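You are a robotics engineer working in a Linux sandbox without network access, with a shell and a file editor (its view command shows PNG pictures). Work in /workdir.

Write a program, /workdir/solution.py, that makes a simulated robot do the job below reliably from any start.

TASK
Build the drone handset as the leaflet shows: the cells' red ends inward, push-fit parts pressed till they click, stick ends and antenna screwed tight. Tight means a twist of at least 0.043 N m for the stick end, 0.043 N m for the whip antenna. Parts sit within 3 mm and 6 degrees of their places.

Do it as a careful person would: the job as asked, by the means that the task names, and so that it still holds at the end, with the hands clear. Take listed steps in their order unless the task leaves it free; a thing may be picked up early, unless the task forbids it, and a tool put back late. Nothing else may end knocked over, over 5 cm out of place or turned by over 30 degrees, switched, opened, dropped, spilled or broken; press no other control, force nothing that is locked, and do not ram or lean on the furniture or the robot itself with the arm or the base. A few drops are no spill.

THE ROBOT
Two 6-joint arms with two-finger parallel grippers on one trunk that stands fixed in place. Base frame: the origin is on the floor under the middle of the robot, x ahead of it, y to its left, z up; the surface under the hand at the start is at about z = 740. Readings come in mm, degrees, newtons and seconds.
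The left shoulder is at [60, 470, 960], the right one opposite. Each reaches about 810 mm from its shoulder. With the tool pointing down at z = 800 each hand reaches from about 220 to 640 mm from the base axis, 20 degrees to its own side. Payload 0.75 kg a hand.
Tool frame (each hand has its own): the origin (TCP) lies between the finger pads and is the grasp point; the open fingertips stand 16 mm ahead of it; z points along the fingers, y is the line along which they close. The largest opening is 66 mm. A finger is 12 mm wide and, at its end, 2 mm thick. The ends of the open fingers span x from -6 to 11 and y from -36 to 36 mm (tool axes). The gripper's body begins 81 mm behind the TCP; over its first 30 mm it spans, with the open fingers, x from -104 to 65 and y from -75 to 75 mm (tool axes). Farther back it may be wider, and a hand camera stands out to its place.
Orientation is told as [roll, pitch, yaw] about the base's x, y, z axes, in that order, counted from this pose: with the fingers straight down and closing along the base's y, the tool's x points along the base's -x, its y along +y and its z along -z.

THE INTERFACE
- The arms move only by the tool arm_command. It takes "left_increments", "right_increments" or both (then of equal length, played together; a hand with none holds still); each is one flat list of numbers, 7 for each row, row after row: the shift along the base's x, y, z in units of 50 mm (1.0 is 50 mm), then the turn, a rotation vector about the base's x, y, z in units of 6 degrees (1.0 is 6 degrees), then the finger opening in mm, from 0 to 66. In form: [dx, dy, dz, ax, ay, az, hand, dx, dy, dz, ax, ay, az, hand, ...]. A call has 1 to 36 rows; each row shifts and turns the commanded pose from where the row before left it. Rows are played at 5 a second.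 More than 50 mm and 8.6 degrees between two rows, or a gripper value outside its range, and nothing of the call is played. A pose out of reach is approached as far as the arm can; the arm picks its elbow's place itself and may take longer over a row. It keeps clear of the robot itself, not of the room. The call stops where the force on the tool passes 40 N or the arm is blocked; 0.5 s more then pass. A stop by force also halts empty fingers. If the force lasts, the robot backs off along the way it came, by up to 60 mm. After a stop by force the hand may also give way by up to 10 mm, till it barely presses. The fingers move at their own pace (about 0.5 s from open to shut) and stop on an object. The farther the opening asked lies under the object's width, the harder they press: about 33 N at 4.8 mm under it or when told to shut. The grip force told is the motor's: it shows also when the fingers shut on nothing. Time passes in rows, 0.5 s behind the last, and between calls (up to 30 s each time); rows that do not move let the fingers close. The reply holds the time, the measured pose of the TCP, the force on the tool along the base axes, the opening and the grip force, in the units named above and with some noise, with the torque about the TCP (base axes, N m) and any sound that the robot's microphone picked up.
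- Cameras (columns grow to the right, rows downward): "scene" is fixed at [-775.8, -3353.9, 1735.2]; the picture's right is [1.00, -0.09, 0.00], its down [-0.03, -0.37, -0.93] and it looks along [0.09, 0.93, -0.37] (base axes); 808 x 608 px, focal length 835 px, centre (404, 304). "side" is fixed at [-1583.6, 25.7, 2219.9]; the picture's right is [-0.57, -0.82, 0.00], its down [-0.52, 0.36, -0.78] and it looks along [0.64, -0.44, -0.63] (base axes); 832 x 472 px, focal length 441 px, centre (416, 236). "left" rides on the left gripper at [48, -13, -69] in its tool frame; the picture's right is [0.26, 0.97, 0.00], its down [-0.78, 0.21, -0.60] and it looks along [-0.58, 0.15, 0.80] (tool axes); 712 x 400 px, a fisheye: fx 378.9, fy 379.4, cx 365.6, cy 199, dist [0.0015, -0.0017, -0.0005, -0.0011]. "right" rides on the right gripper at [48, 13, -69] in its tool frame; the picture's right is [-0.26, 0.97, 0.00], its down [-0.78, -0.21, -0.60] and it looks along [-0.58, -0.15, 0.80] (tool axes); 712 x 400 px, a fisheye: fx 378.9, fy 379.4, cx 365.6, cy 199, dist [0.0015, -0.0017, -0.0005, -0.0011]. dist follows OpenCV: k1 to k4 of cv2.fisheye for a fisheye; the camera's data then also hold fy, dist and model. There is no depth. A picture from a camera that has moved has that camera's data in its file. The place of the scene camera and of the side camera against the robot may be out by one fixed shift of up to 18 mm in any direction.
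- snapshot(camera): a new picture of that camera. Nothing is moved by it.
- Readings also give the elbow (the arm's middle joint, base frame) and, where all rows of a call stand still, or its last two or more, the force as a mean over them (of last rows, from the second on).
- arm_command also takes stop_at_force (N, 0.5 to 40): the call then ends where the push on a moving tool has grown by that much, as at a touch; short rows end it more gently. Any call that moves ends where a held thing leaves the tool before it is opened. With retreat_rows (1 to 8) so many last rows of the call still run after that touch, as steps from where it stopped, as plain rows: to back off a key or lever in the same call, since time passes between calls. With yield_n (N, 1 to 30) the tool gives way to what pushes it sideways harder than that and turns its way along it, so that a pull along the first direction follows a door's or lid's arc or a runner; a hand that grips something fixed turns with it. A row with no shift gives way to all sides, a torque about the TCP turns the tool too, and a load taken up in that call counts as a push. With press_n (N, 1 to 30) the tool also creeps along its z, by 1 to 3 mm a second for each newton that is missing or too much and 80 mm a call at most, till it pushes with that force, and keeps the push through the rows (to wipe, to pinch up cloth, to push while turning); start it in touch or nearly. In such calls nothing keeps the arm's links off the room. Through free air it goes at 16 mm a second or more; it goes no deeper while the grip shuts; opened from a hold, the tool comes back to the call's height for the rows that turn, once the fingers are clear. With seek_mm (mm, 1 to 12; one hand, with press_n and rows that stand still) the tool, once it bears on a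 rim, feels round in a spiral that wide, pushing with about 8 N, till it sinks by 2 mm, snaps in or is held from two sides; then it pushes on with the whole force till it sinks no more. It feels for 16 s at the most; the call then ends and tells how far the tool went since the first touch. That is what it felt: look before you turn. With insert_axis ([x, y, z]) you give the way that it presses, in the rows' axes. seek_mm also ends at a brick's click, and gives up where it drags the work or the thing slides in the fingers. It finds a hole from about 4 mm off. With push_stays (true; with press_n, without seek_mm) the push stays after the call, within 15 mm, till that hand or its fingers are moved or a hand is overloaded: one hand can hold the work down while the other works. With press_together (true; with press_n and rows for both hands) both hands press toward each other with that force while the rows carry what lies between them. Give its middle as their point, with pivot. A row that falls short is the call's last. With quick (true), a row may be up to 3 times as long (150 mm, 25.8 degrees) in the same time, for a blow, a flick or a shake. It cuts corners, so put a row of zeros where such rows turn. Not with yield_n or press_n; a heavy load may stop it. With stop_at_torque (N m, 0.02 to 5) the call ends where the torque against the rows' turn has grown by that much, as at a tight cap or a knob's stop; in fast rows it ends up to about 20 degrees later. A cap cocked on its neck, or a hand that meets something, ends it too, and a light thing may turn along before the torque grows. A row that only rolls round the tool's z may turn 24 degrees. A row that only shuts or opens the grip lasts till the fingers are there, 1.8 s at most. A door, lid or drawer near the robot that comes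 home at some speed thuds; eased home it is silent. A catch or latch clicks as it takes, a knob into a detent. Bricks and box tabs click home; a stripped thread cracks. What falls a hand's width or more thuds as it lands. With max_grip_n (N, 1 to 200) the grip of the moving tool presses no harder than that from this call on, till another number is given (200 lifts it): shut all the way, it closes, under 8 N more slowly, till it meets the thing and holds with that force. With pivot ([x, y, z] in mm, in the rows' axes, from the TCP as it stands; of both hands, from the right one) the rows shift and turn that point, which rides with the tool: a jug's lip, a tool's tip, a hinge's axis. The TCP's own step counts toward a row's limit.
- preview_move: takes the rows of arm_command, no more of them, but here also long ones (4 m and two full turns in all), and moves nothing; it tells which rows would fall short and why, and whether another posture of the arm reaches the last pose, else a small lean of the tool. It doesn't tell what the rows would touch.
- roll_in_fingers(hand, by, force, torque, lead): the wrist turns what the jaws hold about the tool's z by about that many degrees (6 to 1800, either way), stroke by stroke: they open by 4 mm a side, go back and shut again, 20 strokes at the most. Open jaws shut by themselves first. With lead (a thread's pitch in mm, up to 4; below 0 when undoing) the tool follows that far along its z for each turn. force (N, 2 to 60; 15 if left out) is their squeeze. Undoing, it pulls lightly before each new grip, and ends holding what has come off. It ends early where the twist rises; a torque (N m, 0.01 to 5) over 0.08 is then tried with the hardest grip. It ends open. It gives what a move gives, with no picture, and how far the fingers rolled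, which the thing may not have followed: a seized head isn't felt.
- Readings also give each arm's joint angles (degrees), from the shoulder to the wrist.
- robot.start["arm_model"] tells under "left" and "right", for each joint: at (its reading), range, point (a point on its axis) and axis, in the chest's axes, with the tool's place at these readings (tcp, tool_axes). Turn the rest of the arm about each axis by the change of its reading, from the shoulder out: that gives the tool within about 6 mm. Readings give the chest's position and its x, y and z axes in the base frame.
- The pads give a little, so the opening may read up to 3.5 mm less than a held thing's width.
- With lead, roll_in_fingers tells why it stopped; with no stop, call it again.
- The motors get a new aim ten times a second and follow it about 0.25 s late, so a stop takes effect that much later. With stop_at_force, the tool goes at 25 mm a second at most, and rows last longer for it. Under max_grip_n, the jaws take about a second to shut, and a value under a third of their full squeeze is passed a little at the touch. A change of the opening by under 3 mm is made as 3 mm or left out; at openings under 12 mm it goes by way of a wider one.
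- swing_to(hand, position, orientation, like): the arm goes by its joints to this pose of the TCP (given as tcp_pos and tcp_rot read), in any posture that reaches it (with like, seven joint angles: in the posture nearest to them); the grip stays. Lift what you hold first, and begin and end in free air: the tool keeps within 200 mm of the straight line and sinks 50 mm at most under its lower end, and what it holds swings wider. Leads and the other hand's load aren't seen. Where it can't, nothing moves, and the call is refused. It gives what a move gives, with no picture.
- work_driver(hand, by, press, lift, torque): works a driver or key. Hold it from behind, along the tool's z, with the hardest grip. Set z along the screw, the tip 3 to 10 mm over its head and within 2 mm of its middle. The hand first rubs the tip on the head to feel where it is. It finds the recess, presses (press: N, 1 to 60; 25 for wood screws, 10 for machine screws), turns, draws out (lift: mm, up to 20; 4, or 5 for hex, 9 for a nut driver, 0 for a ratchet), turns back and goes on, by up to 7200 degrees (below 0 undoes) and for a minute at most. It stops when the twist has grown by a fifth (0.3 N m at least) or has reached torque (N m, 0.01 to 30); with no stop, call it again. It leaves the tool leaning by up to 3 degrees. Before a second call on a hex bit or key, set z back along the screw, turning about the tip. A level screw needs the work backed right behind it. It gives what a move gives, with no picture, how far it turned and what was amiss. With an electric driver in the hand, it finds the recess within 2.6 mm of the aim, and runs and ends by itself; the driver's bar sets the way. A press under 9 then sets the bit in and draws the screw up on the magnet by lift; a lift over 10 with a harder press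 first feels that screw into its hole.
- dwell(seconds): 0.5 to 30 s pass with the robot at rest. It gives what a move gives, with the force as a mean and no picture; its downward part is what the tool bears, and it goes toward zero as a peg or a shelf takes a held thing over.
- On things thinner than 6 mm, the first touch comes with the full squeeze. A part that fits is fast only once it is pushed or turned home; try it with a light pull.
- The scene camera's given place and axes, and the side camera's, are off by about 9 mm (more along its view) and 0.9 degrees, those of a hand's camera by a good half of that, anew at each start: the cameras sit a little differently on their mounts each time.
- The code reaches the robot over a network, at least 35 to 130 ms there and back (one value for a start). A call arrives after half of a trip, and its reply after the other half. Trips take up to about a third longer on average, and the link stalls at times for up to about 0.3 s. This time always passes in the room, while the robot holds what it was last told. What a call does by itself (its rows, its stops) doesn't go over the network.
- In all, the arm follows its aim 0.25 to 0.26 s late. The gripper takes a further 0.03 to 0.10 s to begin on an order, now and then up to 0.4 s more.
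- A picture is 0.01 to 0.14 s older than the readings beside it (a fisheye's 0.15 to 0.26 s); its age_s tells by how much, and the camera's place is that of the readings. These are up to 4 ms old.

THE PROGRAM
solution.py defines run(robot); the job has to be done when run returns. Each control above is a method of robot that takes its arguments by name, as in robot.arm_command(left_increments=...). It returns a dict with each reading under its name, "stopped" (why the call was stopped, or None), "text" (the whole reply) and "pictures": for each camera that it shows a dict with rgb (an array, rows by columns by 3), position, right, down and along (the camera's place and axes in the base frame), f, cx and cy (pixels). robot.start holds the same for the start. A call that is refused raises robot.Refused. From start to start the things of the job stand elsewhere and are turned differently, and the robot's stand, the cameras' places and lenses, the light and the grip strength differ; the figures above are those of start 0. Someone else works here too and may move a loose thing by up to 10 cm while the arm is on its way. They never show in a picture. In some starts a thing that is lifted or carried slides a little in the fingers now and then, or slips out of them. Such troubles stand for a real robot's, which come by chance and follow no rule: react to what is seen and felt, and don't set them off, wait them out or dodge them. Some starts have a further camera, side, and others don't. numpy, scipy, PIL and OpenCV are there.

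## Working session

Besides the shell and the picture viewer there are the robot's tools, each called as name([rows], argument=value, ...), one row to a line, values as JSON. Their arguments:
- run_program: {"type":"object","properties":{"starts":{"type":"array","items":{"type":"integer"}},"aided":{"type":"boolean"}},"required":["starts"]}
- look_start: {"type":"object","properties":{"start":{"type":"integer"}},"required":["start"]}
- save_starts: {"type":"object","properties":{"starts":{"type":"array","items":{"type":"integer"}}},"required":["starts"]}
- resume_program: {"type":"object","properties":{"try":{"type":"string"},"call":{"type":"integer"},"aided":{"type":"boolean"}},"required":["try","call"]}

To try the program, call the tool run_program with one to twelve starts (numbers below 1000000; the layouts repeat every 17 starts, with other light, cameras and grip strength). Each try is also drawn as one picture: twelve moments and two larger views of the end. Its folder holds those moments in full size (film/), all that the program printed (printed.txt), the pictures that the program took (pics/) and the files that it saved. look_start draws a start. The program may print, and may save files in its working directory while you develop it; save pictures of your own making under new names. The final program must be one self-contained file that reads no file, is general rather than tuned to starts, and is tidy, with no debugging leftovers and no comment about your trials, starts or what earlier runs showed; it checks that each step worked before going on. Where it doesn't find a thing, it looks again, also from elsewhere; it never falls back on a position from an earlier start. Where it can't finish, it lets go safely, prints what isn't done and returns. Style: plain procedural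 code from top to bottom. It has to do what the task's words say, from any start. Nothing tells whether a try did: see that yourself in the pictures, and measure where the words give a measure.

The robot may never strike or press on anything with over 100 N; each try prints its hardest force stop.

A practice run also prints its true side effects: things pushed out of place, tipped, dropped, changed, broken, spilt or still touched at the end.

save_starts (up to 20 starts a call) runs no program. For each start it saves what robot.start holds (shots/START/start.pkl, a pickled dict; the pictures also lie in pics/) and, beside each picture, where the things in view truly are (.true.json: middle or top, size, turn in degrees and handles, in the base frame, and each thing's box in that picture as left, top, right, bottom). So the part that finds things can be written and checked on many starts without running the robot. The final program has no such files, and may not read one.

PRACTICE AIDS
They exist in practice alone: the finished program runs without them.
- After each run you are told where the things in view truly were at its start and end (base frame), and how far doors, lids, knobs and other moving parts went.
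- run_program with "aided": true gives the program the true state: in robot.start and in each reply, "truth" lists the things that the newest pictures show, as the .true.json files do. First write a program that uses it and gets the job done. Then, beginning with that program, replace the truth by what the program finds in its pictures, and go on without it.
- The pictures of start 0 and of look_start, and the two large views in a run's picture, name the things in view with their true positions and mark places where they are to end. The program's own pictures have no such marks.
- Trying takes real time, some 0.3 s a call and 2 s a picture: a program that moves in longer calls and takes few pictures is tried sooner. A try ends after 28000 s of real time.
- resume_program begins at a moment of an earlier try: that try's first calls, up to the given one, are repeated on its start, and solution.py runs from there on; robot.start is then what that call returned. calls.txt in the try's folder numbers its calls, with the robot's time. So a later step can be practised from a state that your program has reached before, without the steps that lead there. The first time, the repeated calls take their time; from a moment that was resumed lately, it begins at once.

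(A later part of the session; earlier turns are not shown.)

```bash
cd /workdir && cat src/85_shell.py src/90_main.py dev/harness.py dev/enter3.py dev/screw1.py solution.py go
```

```text
# ---------------------------------------------------------------- bringing the back shell within reach

def shell_way(shift):
    """Poses of the back shell along a straight shift over the table."""
    return [shifted(world.shell, share * shift) for share in np.linspace(0, 1, int(norm(shift) / 15) + 2)]


def in_the_way(shift):
    """The parts that the back shell, or the fingers that draw it, would meet on this shift."""
    if norm(shift) < 1:
        return []
    frames = inv(np.array(shell_way(shift)))
    return [part for part in world.parts
            if (np.abs(placed(frames @ part.pose, some_points(part.kind))[..., :2]) < [102, 77]).all(2).any()]


def plan_shell():
    """The shift of the back shell that brings all seats under the left hand and leaves least to clear away."""
    outline_points = np.array([(x, y, 0) for x in range(-95, 96, 10) for y in range(-72, 73, 12)], float)
    choices = []
    for shift in np.array(list(itertools.product(range(-150, 31, 10), range(-20, 301, 10), [0]))):
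        place = world.shell[:3, 3] + shift
        distance = norm((place - shoulder("left"))[:2])
        if 380 < distance < 490 and place[0] > 365:
            cost = max(0, distance - 445) + 0.3 * max(0, 250 - place[1]) + 0.1 * norm(shift) + 20 * (norm(shift) > 0)
            cost += sum(130 if part.kind == "front shell" else 60 for part in in_the_way(shift))
            cost += 1000 * (headroom(world.clutter, np.array(shell_way(shift)[1:]), outline_points).min() < -6)
            choices.append((cost, shift))
    return min(choices, key=lambda choice: choice[0])[1]


def draw_shell(shift):
    """Takes the back shell by its wall and slides it over the table."""
    maps = room(height_map())
    grips = [frame((x, y, 24), yaw * Z) @ frame(rotation=TOOL_DOWN) @ frame(rotation=tilt * Y) @ frame(-4 * X)
             for x, y, yaws in ((-90.45, 0, (90, -90)), (90.45, 0, (90, -90)), (0, -68.65, (0, 180)))
             for yaw in yaws for tilt in (0, -15, -30)]
    costs = [reach_cost("left", np.array([standoff(world.shell @ grip), world.shell @ grip, shifted(world.shell @ grip, shift)])).sum()
             + 0.5 * angle(grip[:3, 2], -Z) - 10 * unit(shift) @ unit(world.shell[:3, :3] @ grip[:3, 3])
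             + 100 * (headroom(maps[1], (world.shell @ grip)[None], finger_points(18))[0] < 0) for grip in grips]
    grip = grips[np.argmin(costs)]
    travel("left", standoff(world.shell @ grip), 18)
    move("left", standoff(world.shell @ grip, 14), speed=15)
    settle("left", standoff(world.shell @ grip, 14), (1.5, 3))
    move("left", world.shell @ grip, speed=8)
    move("left", gap=0, pause=3)
    held = inv(tool_pose("left")) @ world.shell
    move("left", *[pose @ inv(held) for pose in shell_way(shift)[1:]], speed=17)
    world.shell = tool_pose("left") @ held
    move("left", gap=18, pause=2)
    move("left", lifted("left", tool_pose("left"), 35), speed=15, pause=0)


def bring_shell():
    """Clears the way for the back shell and draws it to where the left hand reaches all of it."""
    shift = plan_shell()
    if norm(shift) > 0:
        world.reserved = shell_way(shift)
        for part in in_the_way(shift):
            attempt(carry, part)
        world.reserved = []
        locate_handset()
        draw_shell(shift)
    locate_handset()


# ---------------------------------------------------------------- the job

def take_stock(views):
    find_parts(views)
    map_clutter(views)


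def search_table():
    """Looks over the whole table again, from other places than before."""
    world.rounds += 1
    shift = (0, 25, -25, 12, -12)[world.rounds % 5]
    take_stock(look_round("right", shift) + look_round("left", shift))


def free_hands():
    """Sets down whatever the hands still hold, and lifts them."""
    for hand, arm in arms.items():
        if arm.holding and arm.gap > 2:
            move(hand, lifted(hand, tool_pose(hand), 30), speed=12)
            put_down(hand)
        if arm.holding:
            arm.holding.pose, arm.holding = tool_pose(hand) @ arm.holding.in_hand, None


def recover(part):
    """Forgets where a part was taken to be, and looks for it."""
    free_hands()
    world.parts = [other for other in world.parts if other is not part]
    wanted = missing(part.kind)
    take_stock(look_about(middle_of(part)))
    if missing(part.kind) == wanted:
        search_table()


def attempt(step, part, *more):
    """Does a step with a part; tells whether it worked, and finds the part anew if not."""
    try:
        step(part, *more)
        return True
    except Trouble as trouble:
        print("Trying again:", trouble)
        debug("TROUBLE", None, trouble)
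        world.failures.append(world.goal)
        recover(part)
        return False


def loose(kind=None):
    return [part for part in world.parts if part.seat is None and kind in (None, part.kind)]


def unstack():
    """Moves the parts that lie on other things to the bare table, and looks at what was under them."""
    for _ in range(8):
        resting = [part for part in loose() if not part.flat and not upright(part) and plan_carrying(part)]
        if not resting:
            return
        part = max(resting, key=lambda part: middle_of(part)[2])
        place = middle_of(part)
        if attempt(carry, part) and any(map(missing, KINDS)):
            take_stock(look_about(place))


def fill(seat):
    """Gets a part of the right kind ready and fits it into this seat."""
    for _ in range(6):
        plans = [(plan_fitting(part, seat), part) for part in loose(seat.kind)]
        ready = [(plan.cost, part) for plan, part in plans if plan]
        if ready:
            if attempt(fit_part, min(ready, key=lambda entry: entry[0])[1], seat):
                return
            continue
        plans = [(plan_carrying(part), part) for part in loose(seat.kind)]
        movable = [(plan.cost, part) for plan, part in plans if plan]
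        if movable:
            attempt(carry, min(movable, key=lambda entry: entry[0])[1])
        else:
            search_table()
    raise Trouble("the %s could not be fitted" % seat.kind)


def get_ready():
    """Calibrates the arms and finds everything on the table."""
    for hand in HANDS:
        find_mount(hand)
    for shift in (0, 25, -25):
        views = look_round("right", shift) + look_round("left", shift)
        sighting = find_shell(views)
        if sighting:
            break
    else:
        raise Trouble("the back shell was not found")
    sightings = [sighting]
    adjust(sightings)
    for hand in HANDS:
        calibrate(hand, sightings)
    debug("views", None, views)
    take_stock(views)
import os;os.environ["OMP_NUM_THREADS"]="1";os.environ["OPENBLAS_NUM_THREADS"]="1"
import sys,glob,pickle,time,types,traceback,re
import numpy as np,cv2
cv2.setNumThreads(1)
np.set_printoptions(precision=2,suppress=True,linewidth=200)
def source(): return ''.join(open(f).read() for f in sorted(glob.glob('/workdir/src/*.py')))
def load(text=None):
    m=types.ModuleType('main');sys.modules['main']=m;exec(compile(text or source(),'main.py','exec'),m.__dict__);return m
class Spy:
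    def __init__(s,robot,n=0):
        s.robot=robot;s.start=robot.start;s.Refused=robot.Refused;s.n=n;s.f=open('trace.txt','w',buffering=1);s.truth={};s.spent={};s.log=[];s.cap=3000;s.t0=time.time();s.note(robot.start);s.last=robot.start
    def note(s,r):
        if r.get('truth'): s.truth=r['truth']
    def say(s,*a): print(f'[{s.n}]',*a,file=s.f)
    def __getattr__(s,name):
        def call(**kw):
            if time.time()-s.t0>s.cap: raise RuntimeError('time cap')
            t=time.time();r=getattr(s.robot,name)(**kw);s.spent[name]=s.spent.get(name,0)+time.time()-t;s.n+=1;s.note(r)
            if name=='snapshot': s.rgb=r['pictures'][kw['camera']]['rgb'];return r
            s.log.append((s.n,name,kw,{k:v for k,v in r.items() if k not in('pictures','truth')}))
            s.last=r;h=kw.get('hand') or ('right' if 'right_increments' in kw else 'left')
            extra=[l for l in r['text'].split('\n') if not re.match(r'(time|left_|right_|chest|left joints|right joints)',l)]
            rows=len(kw.get(h+'_increments',[]))//7
            s.say(' ',name[:4],h[0],rows,{k:v for k,v in kw.items() if 'incr' not in k and k!='hand'} or '',r[h+'_tcp_pos'],r[h+'_tcp_rot'],'F',r.get(h+'_mean force',r[h+'_ft_force']),'g',r[h+'_finger_gap'],r[h+'_grip_force'],'t',r['time'],r['stopped'] or '',' / '.join(extra))
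            return r
        return call
def overlay(m,view,model,pose,name,label='',crop=True,im=None,**scene):
    e=m.outline(view,model,pose,**scene);s=2
    if im is None: im=cv2.resize((255*np.clip(view.image[...,::-1],0,1)**.8).astype(np.uint8),None,fx=s,fy=s,interpolation=cv2.INTER_CUBIC)
    if len(e.points):
        u=(m.project(m.apply(pose,e.points))+.5)*s-.5
        for p,n in zip(u,e.across):
            t=np.array([n[1],-n[0]])*.7;cv2.line(im,tuple(((p-t)*16).astype(int)),tuple(((p+t)*16).astype(int)),(255,0,255),1,cv2.LINE_AA,4)
    if name is None: return im
    im=im[::-1,::-1].copy();cv2.putText(im,label,(5,20),0,.7,(0,255,255),2);cv2.imwrite(name,im,[1,88])
def pack(v):
    d=dict(vars(v));d.pop('hues',None);d['image']=(np.clip(v.image,0,1.59)*160).round().astype(np.uint8);return d
def unpack(m,d):
    v=m.Record(**d);v.image=d['image'].astype(np.float32)/160;v.hues=m.hues(cv2.GaussianBlur(v.image,(0,0),.8));return v
def instrument(m,spy,keep=True):
    os.makedirs('views',exist_ok=True);take=m.take_view
    def take_view(hand):
        v=take(hand);v.n=spy.n
        if keep: pickle.dump(dict(view=pack(v),arms=m.arms,table=m.world.table,shell=getattr(m.world,'shell',None),truth=spy.truth),open(f'views/{spy.n:04d}.pkl','wb'))
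        return v
    m.take_view=take_view
def checkpoint(m,spy,name):
    w={k:v for k,v in vars(m.world).items() if k not in('robot','reading')}
    pickle.dump(dict(n=spy.n,world=w,arms=m.arms),open(f'cp_{name}.pkl','wb'));spy.say('CHECKPOINT',name)
def restore(m,robot,path):
    d=pickle.load(open(path,'rb'));spy=Spy(robot,d['n']);vars(m.world).update(d['world']);m.arms.update(d['arms']);m.world.robot=spy;vars(m.world).setdefault('clicks',0);m.note(robot.start)
    for a in m.arms.values(): a.holding=getattr(a,'holding',None)
    for k,v in dict(clutter=None,parts=[],reserved=[],rounds=0,clicks=0,failures=[],goal=None).items(): vars(m.world).setdefault(k,v)
    return spy
def extra(m,spy,path):
    m.m=m;m.spy=spy;m.overlay=overlay;m.truth_of=truth_of;exec(compile(open(path).read(),path,'exec'),m.__dict__)
def plot(grid,name,w=370,h=240):
    rows=[]
    for row in grid:
        ims=[]
        for x,Ys in row:
            im=np.full((h,w,3),255,np.uint8);Ys=np.array(Ys,float).reshape(len(x),-1);lo,hi=Ys.min(),Ys.max()+1e-9;x=np.array(x,float)
            for y,c in zip(Ys.T,((0,0,220),(0,160,0),(220,0,0),(0,0,0))):
                p=np.c_[40+(x-x.min())/np.ptp(x)*(w-50),h-15-(y-lo)/(hi-lo)*(h-25)].astype(np.int32);cv2.polylines(im,[p],False,c,1,cv2.LINE_AA)
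                for q in p: cv2.circle(im,tuple(q),2,c,-1)
            for t,p in ((f'{hi:.2f}',(0,12)),(f'{lo:.2f}',(0,h-15)),(f'{x.min():.2f}',(40,h-2)),(f'{x.max():.2f}',(w-45,h-2))): cv2.putText(im,t,p,0,.4,(0,0,0))
            ims.append(im)
        rows.append(np.hstack(ims))
    cv2.imwrite(name,np.vstack(rows))
def debugging(m,spy):
    os.makedirs('dbg',exist_ok=True)
    def fmt(a): return np.round(a,1) if isinstance(a,np.ndarray) else round(a,2) if isinstance(a,float) else a
    def debug(tag,part,*a):
        if part is not None:
            view,found,*a=a;im=None
            if a and isinstance(a[0],tuple):
                (model,shell,hidden),*a=a;im=overlay(m,view,model,shell.in_camera,None,hidden=hidden);a=[shell.score,*a]
            overlay(m,view,m.MODELS[part.kind],found.in_camera,f'dbg/{spy.n:04d}_{tag}.jpg',f'{spy.n} {part.kind} {found.score:.2f}',im=im);a=[part.kind,found.score,*a]
        if tag=='views': pickle.dump([pack(v) for v in a[0]],open('survey.pkl','wb'));checkpoint(m,spy,'cal');return
        if tag=='checkpoint': m.world.plan=a[1];checkpoint(m,spy,f'{a[0]}{sum(p.seat is not None for p in m.world.parts)}');return
        if tag in('work','hand','close','done'): a=[*a,'TRUE',truth_of(m,spy,part)]
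        spy.say('#',tag,*map(fmt,a))
    m.debug=debug
def truth_of(m,spy,part):
    T=[t for t in (spy.truth or []) if t['name'].endswith(part.kind) and 'centre' in t]
    h=[h for h,a in m.arms.items() if a.holding is part];c=(m.tool_pose(h[0])@part.in_hand)[:3,3] if h else part.pose[:3,3]
    if not T: return ''
    t=min(T,key=lambda t:np.linalg.norm(np.array(t['centre'])-c));return ' '.join(str(int(v)) for v in (*t['centre'][:2],t['foot_top_z'][0],t['yaw'],t['tilt']))
def drive(robot,resume=None,upto=19,hook=None,skip=True):
    """resume: 'NNN_startS/name' of a checkpoint"""
    m=load();t0=time.time()
    if resume:
        run,name=resume.split('/');spy=restore(m,robot,f'/workdir/runs/{run}/cp_{name}.pkl')
    else: spy=Spy(robot);name='';m.begin(spy)
    instrument(m,spy);debugging(m,spy)
    if hook: hook(m,spy)
    try:
        if not name: m.get_ready()
        if name=='cal': m.take_stock([unpack(m,d) for d in pickle.load(open(f'/workdir/runs/{run}/survey.pkl','rb'))[:27]])
        if name in('','cal'):
            spy.say('# parts',[(p.kind,round(float(p.merit),2),p.flat) for p in m.world.parts if p.merit<.5 or not p.flat],'missing',[k for k in m.KINDS if m.missing(k)]);checkpoint(m,spy,'stock')
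        if name in('','cal','stock'): m.unstack();m.bring_shell();checkpoint(m,spy,'shell')
        first=sum(p.seat is not None for p in m.world.parts)
        for k in (range(first,upto) if isinstance(upto,int) else upto):
            spy.say('# SEAT',k,m.SEATS[k].kind,'real',round(time.time()-t0))
            try:
                if name.startswith('held') and m.arms['left'].holding: m.insert(m.SEATS[k],m.world.plan)
                else: m.fill(m.SEATS[k])
            except m.Trouble as e:
                if not skip: raise
                spy.say('# SKIPPED',e);print('SKIPPED',e)
            checkpoint(m,spy,f'done{k}')
        if hasattr(m,'finish') and upto==19: m.finish()
    except Exception as e:
        spy.say('# END',repr(e));spy.say(traceback.format_exc()[-900:]);print('END',repr(e))
    pickle.dump(spy.log,open('log.pkl','wb'))
    print({k:round(v) for k,v in spy.spent.items()},'calls',spy.n,'sim',spy.last['time'],'real',round(time.time()-t0),'fitted',sum(p.seat is not None for p in m.world.parts))
def toward(goal, bias): return (world.shell @ goal)[:3, :3] @ ((bias - misfit(goal)[3:]) * [1, 1, 0])
def insert(seat, plan):
    arm = arms["left"]; part = arm.holding; goal = plan.goal; rng = np.random.default_rng(3)
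    for trial in range(7):
        if trial == 0: free=line_up(seat, goal)
        else:
            move("left", world.shell @ goal @ frame((seat.hover + 4) * Z) @ inv(part.in_hand), speed=8); before = world.shell; look_at_work()
            spy.say('# E lift drift', untwist(inv(before) @ world.shell)[[2, 3, 4]].round(1), 'free', free)
        point=part.in_hand[:3,3]
        for k in range(5):
            error = misfit(goal); gap = error[5] - seat.rim
            if gap < 4.5 and norm(error[3:5]) < 1.5: break
            nudge("left", toward(goal, 0 * Z) - np.clip(gap - 3, -2, 4) * Z, point)
        out = [];touches=0
        for n in range(24):
            error = misfit(goal); gap = error[5] - seat.rim; load=arm.force[2]-free
            out.append(f'({error[3]:.1f} {error[4]:.1f} z{gap:.1f} F{load:.0f})')
            if gap < -min(2.2, 0.5 * seat.rim): break
            if load>2 and gap<2:
                touches+=1;before = world.shell; look_at_work(); d=untwist(inv(before) @ world.shell)
                if norm(d[3:5])>.5: out.append(f'd{d[3]:.1f},{d[4]:.1f}')
                offset=np.r_[circle(137.5*touches)[0],0]*min(1,.1*max(0,touches-3))
                hop("left",.7*toward(goal,offset)+np.clip((load-4)/3,-1,1.5)*Z,0,point,2)
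            elif gap>1: hop("left",.8*toward(goal,0*Z)-(gap+1.5)*Z,0,point,.5)
            else: hop("left",-1.6*Z,0,point,0)
        before = world.shell; look_at_work()
        spy.say('# E', part.kind, 'nudges',k,'touches', touches, 'drift', untwist(inv(before) @ world.shell)[[2, 3, 4]].round(1), 'seen', misfit(goal)[3:5].round(1), ' '.join(out))
        if trial < 6: move("left", shifted(tool_pose("left"), (3 - gap) * Z), speed=8, pause=0)
    clicks = world.clicks
    press_home(seat, goal, clicks); debug("home", None, world.clicks - clicks, misfit(goal))
    before=tool_pose('left');let_go("left", plan.release); part.seat = goal;spy.say('# E off',(tool_pose('left')-before)[:3,3])
def st(r): return f"z {r['left_tcp_pos'][2]} q6 {r['left_joint angles'][6]} M {r['left_moment']} F {r.get('left_mean force',r['left_ft_force'])} g {r['left_finger_gap']} {r['left_grip_force']}"
def roll(deg,**kw):
    arm=arms['left'];n=int(np.ceil(abs(deg)/22));ax=forward('left',arm.aim)[:3,2]
    r=send('left',[[0,0,0,*(ax*deg/n/6),arm.opening]]*n,**kw);arm.aim=arm.aim+[0,0,0,0,0,deg];slacken('left');return r
def screw_tight(seat,goal):
    arm=arms['left'];part=arm.holding
    def look():
        v=take_view('left');overlay(m,v,MODELS[part.kind],inv(arm.mount)@part.in_hand,f'dbg/{spy.n:04d}_screw.jpg',str(spy.n));spy.say('# S true',truth_of(m,spy,part),misfit(goal))
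    look();hard=0
    for stroke in range(9):
        width=arm.gap
        move('left',gap=width+8,pause=2);r=roll(-140-arm.joints[5]);spy.say('# S back',st(r))
        move('left',gap=0,pause=3);press('left',4,3)
        for k in range(6):
            r=roll(44,press_n=4,insert_axis=[0.,0.,-1.]);spy.say('# S',stroke,k,st(r),r['stopped'] or '', 'CRACK' if 'crack' in r['text'] else '')
        look()
        if abs(r['left_moment'][2])>.16: hard+=1
        if hard>=2: break
    press('left',1,3)
import sys;sys.path.insert(0,'/workdir/dev')
from harness import *
def hook(m,spy): spy.cap=1300;extra(m,spy,'/workdir/dev/enter3.py')
def run(robot): drive(robot,'025_start7/shell',[6,11,0],hook)
#!/bin/bash
# usage: go [resume] [upto]
r=None; [ -n "$1" ] && [ "$1" != "-" ] && r="'$1'"
cat > /workdir/solution.py <<F
import sys;sys.path.insert(0,'/workdir/dev')
from harness import *
def run(robot): drive(robot,$r,${2:-19})
F
[ "$r" != None ] && grep -h "CHECKPOINT ${1#*/}\$" /workdir/runs/${1%/*}/trace.txt | tail -1
cd /workdir && python3 -c "
import sys;sys.path.insert(0,'dev')
from harness import *
load()" && python3 -m pyflakes --version >/dev/null 2>&1
true
```

```bash
cd /workdir && cat src/75_plan.py src/70_map.py src/60_survey.py
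```

```text
# ---------------------------------------------------------------- planning grips and places

MARGINS = ((7, 4, 0), (4.5, 2, 12), (3, 1, 30), (2, 0, 70))
TIP_CLEARANCE = 2.0


def room(heights):
    """A height map widened for each of MARGINS: (play beside each finger, widening, cost)."""
    return [widened(heights, grow) for _, grow, _ in MARGINS] + [widened(heights, 8)]


def play_for(maps, poses, width):
    """For each tool pose: the most play with which the open hand stands free, and its cost (infinite for none)."""
    play, cost = np.zeros(len(poses)), np.full(len(poses), np.inf)
    open_ = headroom(maps[-1], poses, BODY_POINTS) > 4
    for heights, (margin, _, price) in zip(maps, MARGINS):
        index = np.nonzero(open_ & (cost == np.inf))[0]
        index = index[headroom(heights, poses[index], finger_points(min(width + 2 * margin, OPEN))) > 0.3]
        play[index], cost[index] = margin, price
    return play, cost


def reach_cost(hand, poses):
    """Infinite for tool poses out of reach; growing toward the limits, and high where a step has failed before."""
    degrees, millimetres = leeway(hand, poses)
    cost = 1.5 * np.maximum(0, 14 - degrees) + 4 * np.maximum(0, 28 - millimetres)
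    for change in (inv(pose) @ poses for failed, pose in world.failures if failed == hand):
        cost += 50 * ((norm(change[:, :3, 3], axis=1) < 25) & (np.trace(change, axis1=1, axis2=2) > 3.85))
    return np.where((degrees > 1.5) & (millimetres > 0), cost, np.inf)


def standoff(pose, distance=42):
    """Where the hand waits and looks before it goes to this pose."""
    return pose @ frame(-distance * Z)


def upright(part):
    return part.pose[2, 2] > 0.97 and (part.flat or part.kind == "antenna")


def fitting_grips(kind):
    """The grips from straight above, in the part's frame, with their holds."""
    spec = KINDS[kind]
    aside = 0 if kind in ("stick end", "antenna") else 2.5
    tool = frame(aside * X, TOOL_DOWN)
    return [(frame((*hold.point[:2], spec.tip + 15), (heading(hold.axis) + side) * Z) @ tool, hold)
            for hold in spec.holds if not hold.cost for side in (90, -90)]


def seat_cost(goals, grip, width, maps):
    """How good a grip is for putting a part at each of these poses in the shell: play for the fingers and cost."""
    poses = world.shell @ goals @ grip
    play, cost = play_for(maps, poses, width - 4.5)
    return np.maximum(play - 2.25, 0.5), cost + reach_cost("left", poses) + reach_cost("left", frame(45 * Z) @ poses)


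def plan_fitting(part, seat):
    """The best grip of the left hand that takes a part as it stands right to its seat, or None."""
    if not upright(part):
        return None
    maps, plans = room(height_map(part)), []
    goals = np.array([seat.pose @ frame(rotation=yaw * Z) for yaw in np.arange(0, 360, 360 / (KINDS[part.kind].symmetry or 24))])
    for grip, hold in fitting_grips(part.kind):
        poses = np.array([part.pose @ grip, standoff(part.pose @ grip)])
        play, cost = play_for(maps, poses[:1], hold.width)
        cost = cost[0] + reach_cost("left", poses).sum() + 0.05 * abs(joints_for("left", poses[0])[5])
        if cost < np.inf:
            release, costs = seat_cost(goals, grip, hold.width, maps)
            costs = costs + 0.15 * np.abs(joints_for("left", world.shell @ goals @ grip)[:, 5])
            k = costs.argmin()
            plans.append(Record(hand="left", grip=grip, hold=hold, width=hold.width, play=play[0], cost=cost + costs[k],
                                goal=goals[k], release=release[k]))
    return min((plan for plan in plans if plan.cost < np.inf), key=lambda plan: plan.cost, default=None)


def above_table(poses, width):
    """Tool poses raised, in the plane between the fingers, as far as the fingertips need; and how far that was."""
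    low = (finger_points(min(width + 10, OPEN)) @ poses[:, 2, :3].T + poses[:, 2, 3]).min(0)
    climb = poses[:, 2, :3] * [1, 0, 1]
    shift = climb * (np.maximum(0, world.table + TIP_CLEARANCE - low) / (climb ** 2).sum(1))[:, None]
    raised = poses.copy()
    raised[:, :3, 3] += np.einsum("nij,nj->ni", poses[:, :3, :3], shift)
    return raised, shift


def carrying_grips(part, maps):
    """All grips by which either hand can take a part as it lies, the best first."""
    plans = []
    tilts = (-56, -49, -40, -30, -15, 0, 15, 30, 42)
    round_ = not KINDS[part.kind].symmetry and abs(part.pose[2, 2]) > 0.7
    for hold in KINDS[part.kind].holds:
        axis = part.pose[:3, :3] @ hold.axis
        if abs(axis[2]) > (0.6 if KINDS[part.kind].symmetry or hold.cost or round_ else 0.1):
            continue
        for skew in (0,) if round_ or hold.width > 40 else (0, -15, 15, -30, 30, -42, 42):
            width = (hold.width + 14 * abs(np.sin(np.radians(skew)))) / np.cos(np.radians(skew))
            ways = np.array(list(itertools.product((90, -90), (0,) if round_ else (0, -12, 12, -24, 24), tilts)))
            poses = np.tile(np.eye(4), (len(ways), 1, 1))
            poses[:, :3, :3] = (turn((heading(axis) + skew + ways[:, :1]) * Z) @ TOOL_DOWN
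                                @ turn(ways[:, 1:2] * X) @ turn(ways[:, 2:] * Y))
            poses[:, :3, 3] = apply(part.pose, hold.point) - poses[:, :3, :3] @ [3.5, 0, 10]
            poses, shift = above_table(poses, width)
            costs = hold.cost + 1.3 * abs(skew) + np.abs(ways[:, 1:]) @ [2, 0.15] + 8 * (ways[:, 2] > 0)
            costs = np.where((shift[:, 2] > -4) & (np.abs(shift[:, 0]) < 5.5), costs, np.inf)
            for hand in HANDS:
                total = costs + reach_cost(hand, poses) + reach_cost(hand, standoff(poses))
                index = np.nonzero(total < np.inf)[0]
                play, cost = play_for(maps, poses[index], width)
                cost += np.maximum(play_for(maps, standoff(poses[index], 20), width)[1] - 100, 0)
                plans += [Record(hand=hand, grip=inv(part.pose) @ poses[k], hold=hold, width=width, play=own,
                                 cost=total[k] + extra)
                          for k, own, extra in zip(index, play, cost) if extra < np.inf]
    return sorted(plans, key=lambda plan: plan.cost)


def squared(grip, hold):
    """What a grip becomes when the closing fingers turn the part square between them."""
    axis = hold.axis * np.sign(hold.axis @ grip[:3, 1])
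    rotation = unit(np.cross(grip[:3, 1], axis)) * angle(grip[:3, 1], axis)
    grip = frame(hold.point, rotation) @ frame(-hold.point) @ grip
    return shifted(grip, axis * (axis @ (hold.point - grip[:3, 3])))


def raising_grip(kind, up):
    """The slanting grip, in the part's frame, that stands it up again when this side of it points up."""
    return frame(KINDS[kind].middle, np.array([Z, np.cross(-up, Z), -up]).T) @ frame(rotation=-49 * Y) @ frame((-6, 0, -12))


def work_left(kind, poses):
    """A measure of the handling that a part would still need at each of these poses before it can be fitted."""
    middles = poses[:, :3, :3] @ KINDS[kind].middle + poses[:, :3, 3]
    distance = norm((middles - shoulder("left"))[:, :2], axis=1)
    if poses[0, 2, 2] < -0.9:
        return 450 + 0.3 * distance
    if poses[0, 2, 2] > 0.9:
        ready = np.min([reach_cost("left", standoff(poses @ grip)) for grip, _ in fitting_grips(kind)[:2]], axis=0)
        return np.minimum(ready + 0.15 * np.maximum(0, distance - 480), 150 + 0.3 * distance)
    grips = poses @ raising_grip(kind, poses[0, 2, :3])
    return np.minimum(150 + reach_cost("left", grips) + reach_cost("left", standoff(grips)), 300 + 0.3 * distance)


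def plan_place(part, hand, grip, width, maps, spots):
    """The best place for a part that is held by this grip: its pose there and the cost, or None."""
    up = upper_side(part.pose)
    ups = [up] + ([Z] if up[2] == 0 else [X, -X, Y, -Y] if up[2] < 0 else [])
    spots = spots[norm(spots[:, :2] - shoulder(hand)[:2], axis=1) < 740]
    choices = []
    for up in ups:
        resting = laid_down(part.kind, part.pose, up)
        resting = frame(-apply(resting, KINDS[part.kind].middle) * [1, 1, 0]) @ resting
        poses = np.array([frame(rotation=yaw * Z) @ resting for yaw in range(0, 360, 15)])
        if headroom(np.zeros(MAP_SIZE), poses[:1] @ grip, BODY_POINTS)[0] < 4:
            continue
        poses = np.repeat(poses[None], len(spots), 0)
        poses[:, :, :2, 3] += spots[:, None, :2]
        poses = poses.reshape(-1, 4, 4)
        costs = reach_cost(hand, poses @ grip) + np.repeat(spots[:, 2], 24)
        poses, costs = poses[costs < np.inf], costs[costs < np.inf]
        if not len(poses):
            continue
        costs += work_left(part.kind, poses) + reach_cost(hand, standoff(poses @ grip, 35))
        costs += 0.04 * norm(poses[:, :2, 3] - part.pose[:2, 3], axis=1) + 0.04 * np.abs(joints_for(hand, poses @ grip)[:, 3:]).sum(1)
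        order = np.argsort(costs)[:min(3000, np.isfinite(costs).sum())]
        for first in range(0, len(order), 150):
            index = order[first:first + 150]
            free = headroom(maps[-1], poses[index], some_points(part.kind)) > -0.5
            for coming in [grip] + ([raising_grip(part.kind, up)] if up[2] == 0 else []):
                free &= headroom(maps[-1], standoff(poses[index] @ coming, 30), BODY_POINTS) > 4
                free &= headroom(maps[-1], poses[index] @ coming, BODY_POINTS) > 4
                free &= headroom(maps[0], frame(2 * Z) @ poses[index] @ coming, finger_points(min(width + 12, OPEN))) > 0
            if free.any():
                choices.append((poses[index[free][0]], costs[index[free][0]]))
                break
    return min(choices, key=lambda choice: choice[1], default=None)


def free_spots(part, heights):
    """Places on the table with room for a part, each as x, y and the cost of its neighbours being near."""
    distance = cv2.distanceTransform((heights < 3).astype(np.uint8), cv2.DIST_L2, 5)
    extent = np.abs(MODELS[part.kind].points - KINDS[part.kind].middle)[:, :2].max(0)
    step = 25 if part.kind == "front shell" else 16
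    spots = np.array(list(itertools.product(range(300, 690, step), range(-200, 620, step))))
    around = distance[tuple((spots - MAP_ORIGIN).T)]
    cost = 2.5 * np.maximum(0, (0 if part.kind == "front shell" else extent.max()) + 30 - around)
    for earlier in part.places:
        cost += 200 * (norm(spots - earlier[:2], axis=1) < 50)
    return np.c_[spots, cost][around > (extent.min() * 0.6 if part.kind == "front shell" else extent.min() + 14)]


def table_map(part):
    """The height map for putting a part down, with the ground that is to stay clear filled in."""
    heights = height_map(part)
    heights[:268 - MAP_ORIGIN[0]] = 5
    for pose in world.reserved:
        stamp(heights, [box(0, 0, 200, 156, 0, 5, GREY)], pose)
    return heights


def plan_carrying(part):
    """The grip from which a part can be put down so that least is left to do, or None."""
    heights = table_map(part)
    maps, spots, best, seen = room(heights), free_spots(part, heights), None, set()
    for plan in carrying_grips(part, room(height_map(part))):
        kind_of_grip = (plan.hand, *np.round(7 * plan.grip[2, :3]), round(7 * (part.pose @ plan.grip)[2, 0]))
        if best and plan.cost > best.cost:
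            break
        if kind_of_grip not in seen:
            seen.add(kind_of_grip)
            place = plan_place(part, plan.hand, squared(plan.grip, plan.hold), plan.hold.width, maps, spots)
            if place and (not best or plan.cost + place[1] < best.cost):
                best = Record(**{**vars(plan), "cost": plan.cost + place[1]}, place=place[0])
    return best


# ---------------------------------------------------------------- what is in the way

MAP_ORIGIN, MAP_SIZE = np.array([150, -560]), (760, 1320)
RACK_HEIGHT, TALLEST = 11, 85


def map_clutter(views):
    """Heights of everything but the parts, per square millimetre: what no view shows to be free counts as filled."""
    cells = np.moveaxis(np.mgrid[:MAP_SIZE[0]:2, :MAP_SIZE[1]:2], 0, -1) + MAP_ORIGIN + 0.5
    heights = np.full(cells.shape[:2], TALLEST, np.float32) if world.clutter is None else world.clutter[::2, ::2].copy()
    for view in views:
        to_camera = inv(camera_pose(view))
        bare = view.hues == HUES.index("table")
        bare |= np.any([silhouette(solids, to_camera @ pose, 4) for solids, pose in known_solids()], axis=0)
        low = bare | (view.hues == HUES.index("wood"))
        bare, low = (cv2.erode(cv2.medianBlur((mask & view.free).astype(np.uint8), 5), np.ones((5, 5))) for mask in (bare, low))
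        near = norm(cells - camera_pose(view)[:2, 3], axis=-1) < 380
        for level in (0, 5, RACK_HEIGHT, 18, 26, 36, 48, 62):
            open_ = near & (heights > level)
            pixels = project(apply(to_camera, np.c_[cells[open_], np.full(open_.sum(), world.table + level)]))
            pixels = np.clip(pixels.round().astype(int) + 1, 0, [WIDTH + 1, HEIGHT + 1])
            free = np.pad(bare if level < RACK_HEIGHT else low, 1)[pixels[:, 1], pixels[:, 0]]
            heights[open_] = np.where(free, level, heights[open_])
    heights[cells[..., 0] < np.where(cells[..., 1] > -370, 278, 262)] = 0
    heights = cv2.medianBlur(heights, 3)
    racks = cv2.morphologyEx((heights == RACK_HEIGHT).astype(np.uint8), cv2.MORPH_OPEN, np.ones((3, 3)))
    for contour in cv2.findContours(racks, cv2.RETR_EXTERNAL, cv2.CHAIN_APPROX_SIMPLE)[0]:
        corners = cv2.boxPoints(cv2.minAreaRect(contour))
        if cv2.contourArea(contour) > max(500, 0.65 * cv2.contourArea(corners)):
            rack = cv2.fillConvexPoly(np.zeros_like(heights), corners.round().astype(np.int32), RACK_HEIGHT)
            heights = np.maximum(heights, rack)
    world.clutter = np.kron(heights, np.ones((2, 2), np.float32))


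def stamp(heights, solids, pose):
    """Raises a height map to the tops of these solids."""
    for solid in solids:
        points = apply(pose, solid.starts)
        cells = np.clip(points[:, :2] - MAP_ORIGIN, 0, np.array(MAP_SIZE) - 1)
        low, high = cells.min(0).astype(int), cells.max(0).astype(int) + 2
        window = heights[low[0]:high[0], low[1]:high[1]]
        hull = cv2.convexHull(((cells - low)[:, ::-1] * 16).astype(np.int32))
        top = cv2.fillConvexPoly(np.zeros_like(window), hull, points[:, 2].max() - world.table, cv2.LINE_4, 4)
        np.maximum(window, top, out=window)


def height_map(*without):
    """Heights above the table of everything that stands on it, except for these parts."""
    heights = world.clutter.copy()
    stamp(heights, SOLIDS["back shell"], world.shell)
    for part in on_table():
        if not any(part is other for other in without):
            stamp(heights, SOLIDS[part.kind], part.pose)
    return heights


def widened(heights, radius):
    return cv2.dilate(heights, cv2.getStructuringElement(cv2.MORPH_ELLIPSE, (2 * radius + 1, 2 * radius + 1)))


def headroom(heights, poses, points):
    """For each of a stack of poses: how high the lowest of these points stays above a height map."""
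    spots = placed(poses, points)
    cells = np.clip((spots[..., :2] - MAP_ORIGIN).round().astype(int), 0, np.array(MAP_SIZE) - 1)
    return (spots[..., 2] - world.table - heights[cells[..., 0], cells[..., 1]]).min(1)


def some_points(kind):
    return MODELS[kind].points[::len(MODELS[kind].points) // 150 + 1]


def finger_points(gap):
    """Points on the two fingers, in the tool frame."""
    back, along, out, side = np.meshgrid([0, 2, 4, 7, 10, 14, 19, 25, 32, 40, 50, 62], np.linspace(0, 1, 5), [0, 1], [-1, 1])
    return np.stack([-1.5 - 0.355 * back + along * (11 + 0.55 * back),
                     side * (gap / 2 + 0.1 * back + out * (1.6 + 0.36 * back)), 15 - back], -1).reshape(-1, 3)


BODY_POINTS = np.array([(x, y, z) for x, z in ((-36, -84), (-24, -63), (-8, -63), (8, -63), (24, -63), (34, -84))
                        for y in range(-76, 77, 12)]
                       + [(x, y, z) for x, z in ((46, -76), (56, -72), (66, -81), (-50, -100), (-64, -100), (-78, -97),
                                                 (-91, -95), (-104, -95)) for y in range(-30, 31, 12)], float)
# ---------------------------------------------------------------- survey

def on_plane(view, pixels, height):
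    """Where the rays of these pixels meet the level plane that high above the table."""
    camera = camera_pose(view)
    directions = rays(np.asarray(pixels, float)) @ camera[:3, :3].T
    drop = np.minimum(directions[..., 2:], -0.05)
    return camera[:3, 3] + directions * (world.table + height - camera[2, 3]) / drop


def survey_poses(hand, shift=0):
    """Tool poses from which the camera sees this arm's half of the table."""
    columns = (560, 420, 280, 150, 30) if hand == "left" else (-340, -220, -100, 0)
    poses = []
    for x, distance, elevation, ys in ((320, 270, 74, columns), (470, 270, 70, columns[::-1]), (630, 310, 54, columns)):
        for y in ys:
            target = np.array([x + shift, y + shift, world.table])
            choices = [looking(hand, target, distance, 0.6 * heading(target - shoulder(hand)) + shift, elevation - less)
                       for less in range(0, 20, 4)]
            poses += [pose for pose in choices if reachable(hand, pose, 2)][:1]
    return poses


def look_round(hand, shift=0):
    """Pictures of this arm's half of the table."""
    views = []
    for pose in survey_poses(hand, shift):
        move(hand, pose, gap=OPEN) if views else travel(hand, pose, OPEN)
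        views.append(take_view(hand))
    return views


def look_about(place):
    """Pictures of the table round a place, from three sides."""
    hand, target, views = "left" if place[1] > -40 else "right", np.r_[place[:2], world.table], []
    for swing, elevation in ((40, 60), (0, 70), (-40, 60)):
        poses = [looking(hand, target, distance, heading(target - shoulder(hand)) + swing, elevation - less)
                 for less in range(0, 30, 6) for distance in (250, 300)]
        for pose in [pose for pose in poses if reachable(hand, pose, 2)][:1]:
            travel(hand, pose, OPEN)
            views.append(take_view(hand))
    return views


def find_shell(views):
    """Finds the back shell as a large grey patch that its model fits; gives a sighting of it, or None."""
    patches = []
    for view in views:
        red, green, blue = cv2.split(cv2.GaussianBlur(view.image, (0, 0), 2))
        grey = view.free & (blue > 0.9 * red) & (blue < 1.5 * red) & (green < 1.3 * red) & (green > 0.1) & (green < 0.55)
        grey = cv2.morphologyEx(grey.astype(np.uint8), cv2.MORPH_CLOSE, np.ones((15, 15)))
        for contour in cv2.findContours(grey, cv2.RETR_EXTERNAL, cv2.CHAIN_APPROX_SIMPLE)[0]:
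            centre, sides, slant = cv2.minAreaRect(on_plane(view, contour[:, 0], 15)[:, :2].astype(np.float32))
            patches.append((norm(np.sort(sides) - [140, 184]), centre, slant, view))
    for _, centre, slant, view in sorted(patches, key=lambda patch: patch[0])[:6]:
        world.shell = frame((*centre, world.table), slant * Z)
        sighting = sight_shell(view, 20, [quarter + fine for quarter in range(0, 360, 90) for fine in (-4, 0, 4)])
        if sighting:
            seen = camera_pose(view) @ sighting[1].in_camera
            world.shell = frame((*seen[:2, 3], world.table), heading(seen[:, 0]) * Z)
            return sighting
    return None
```

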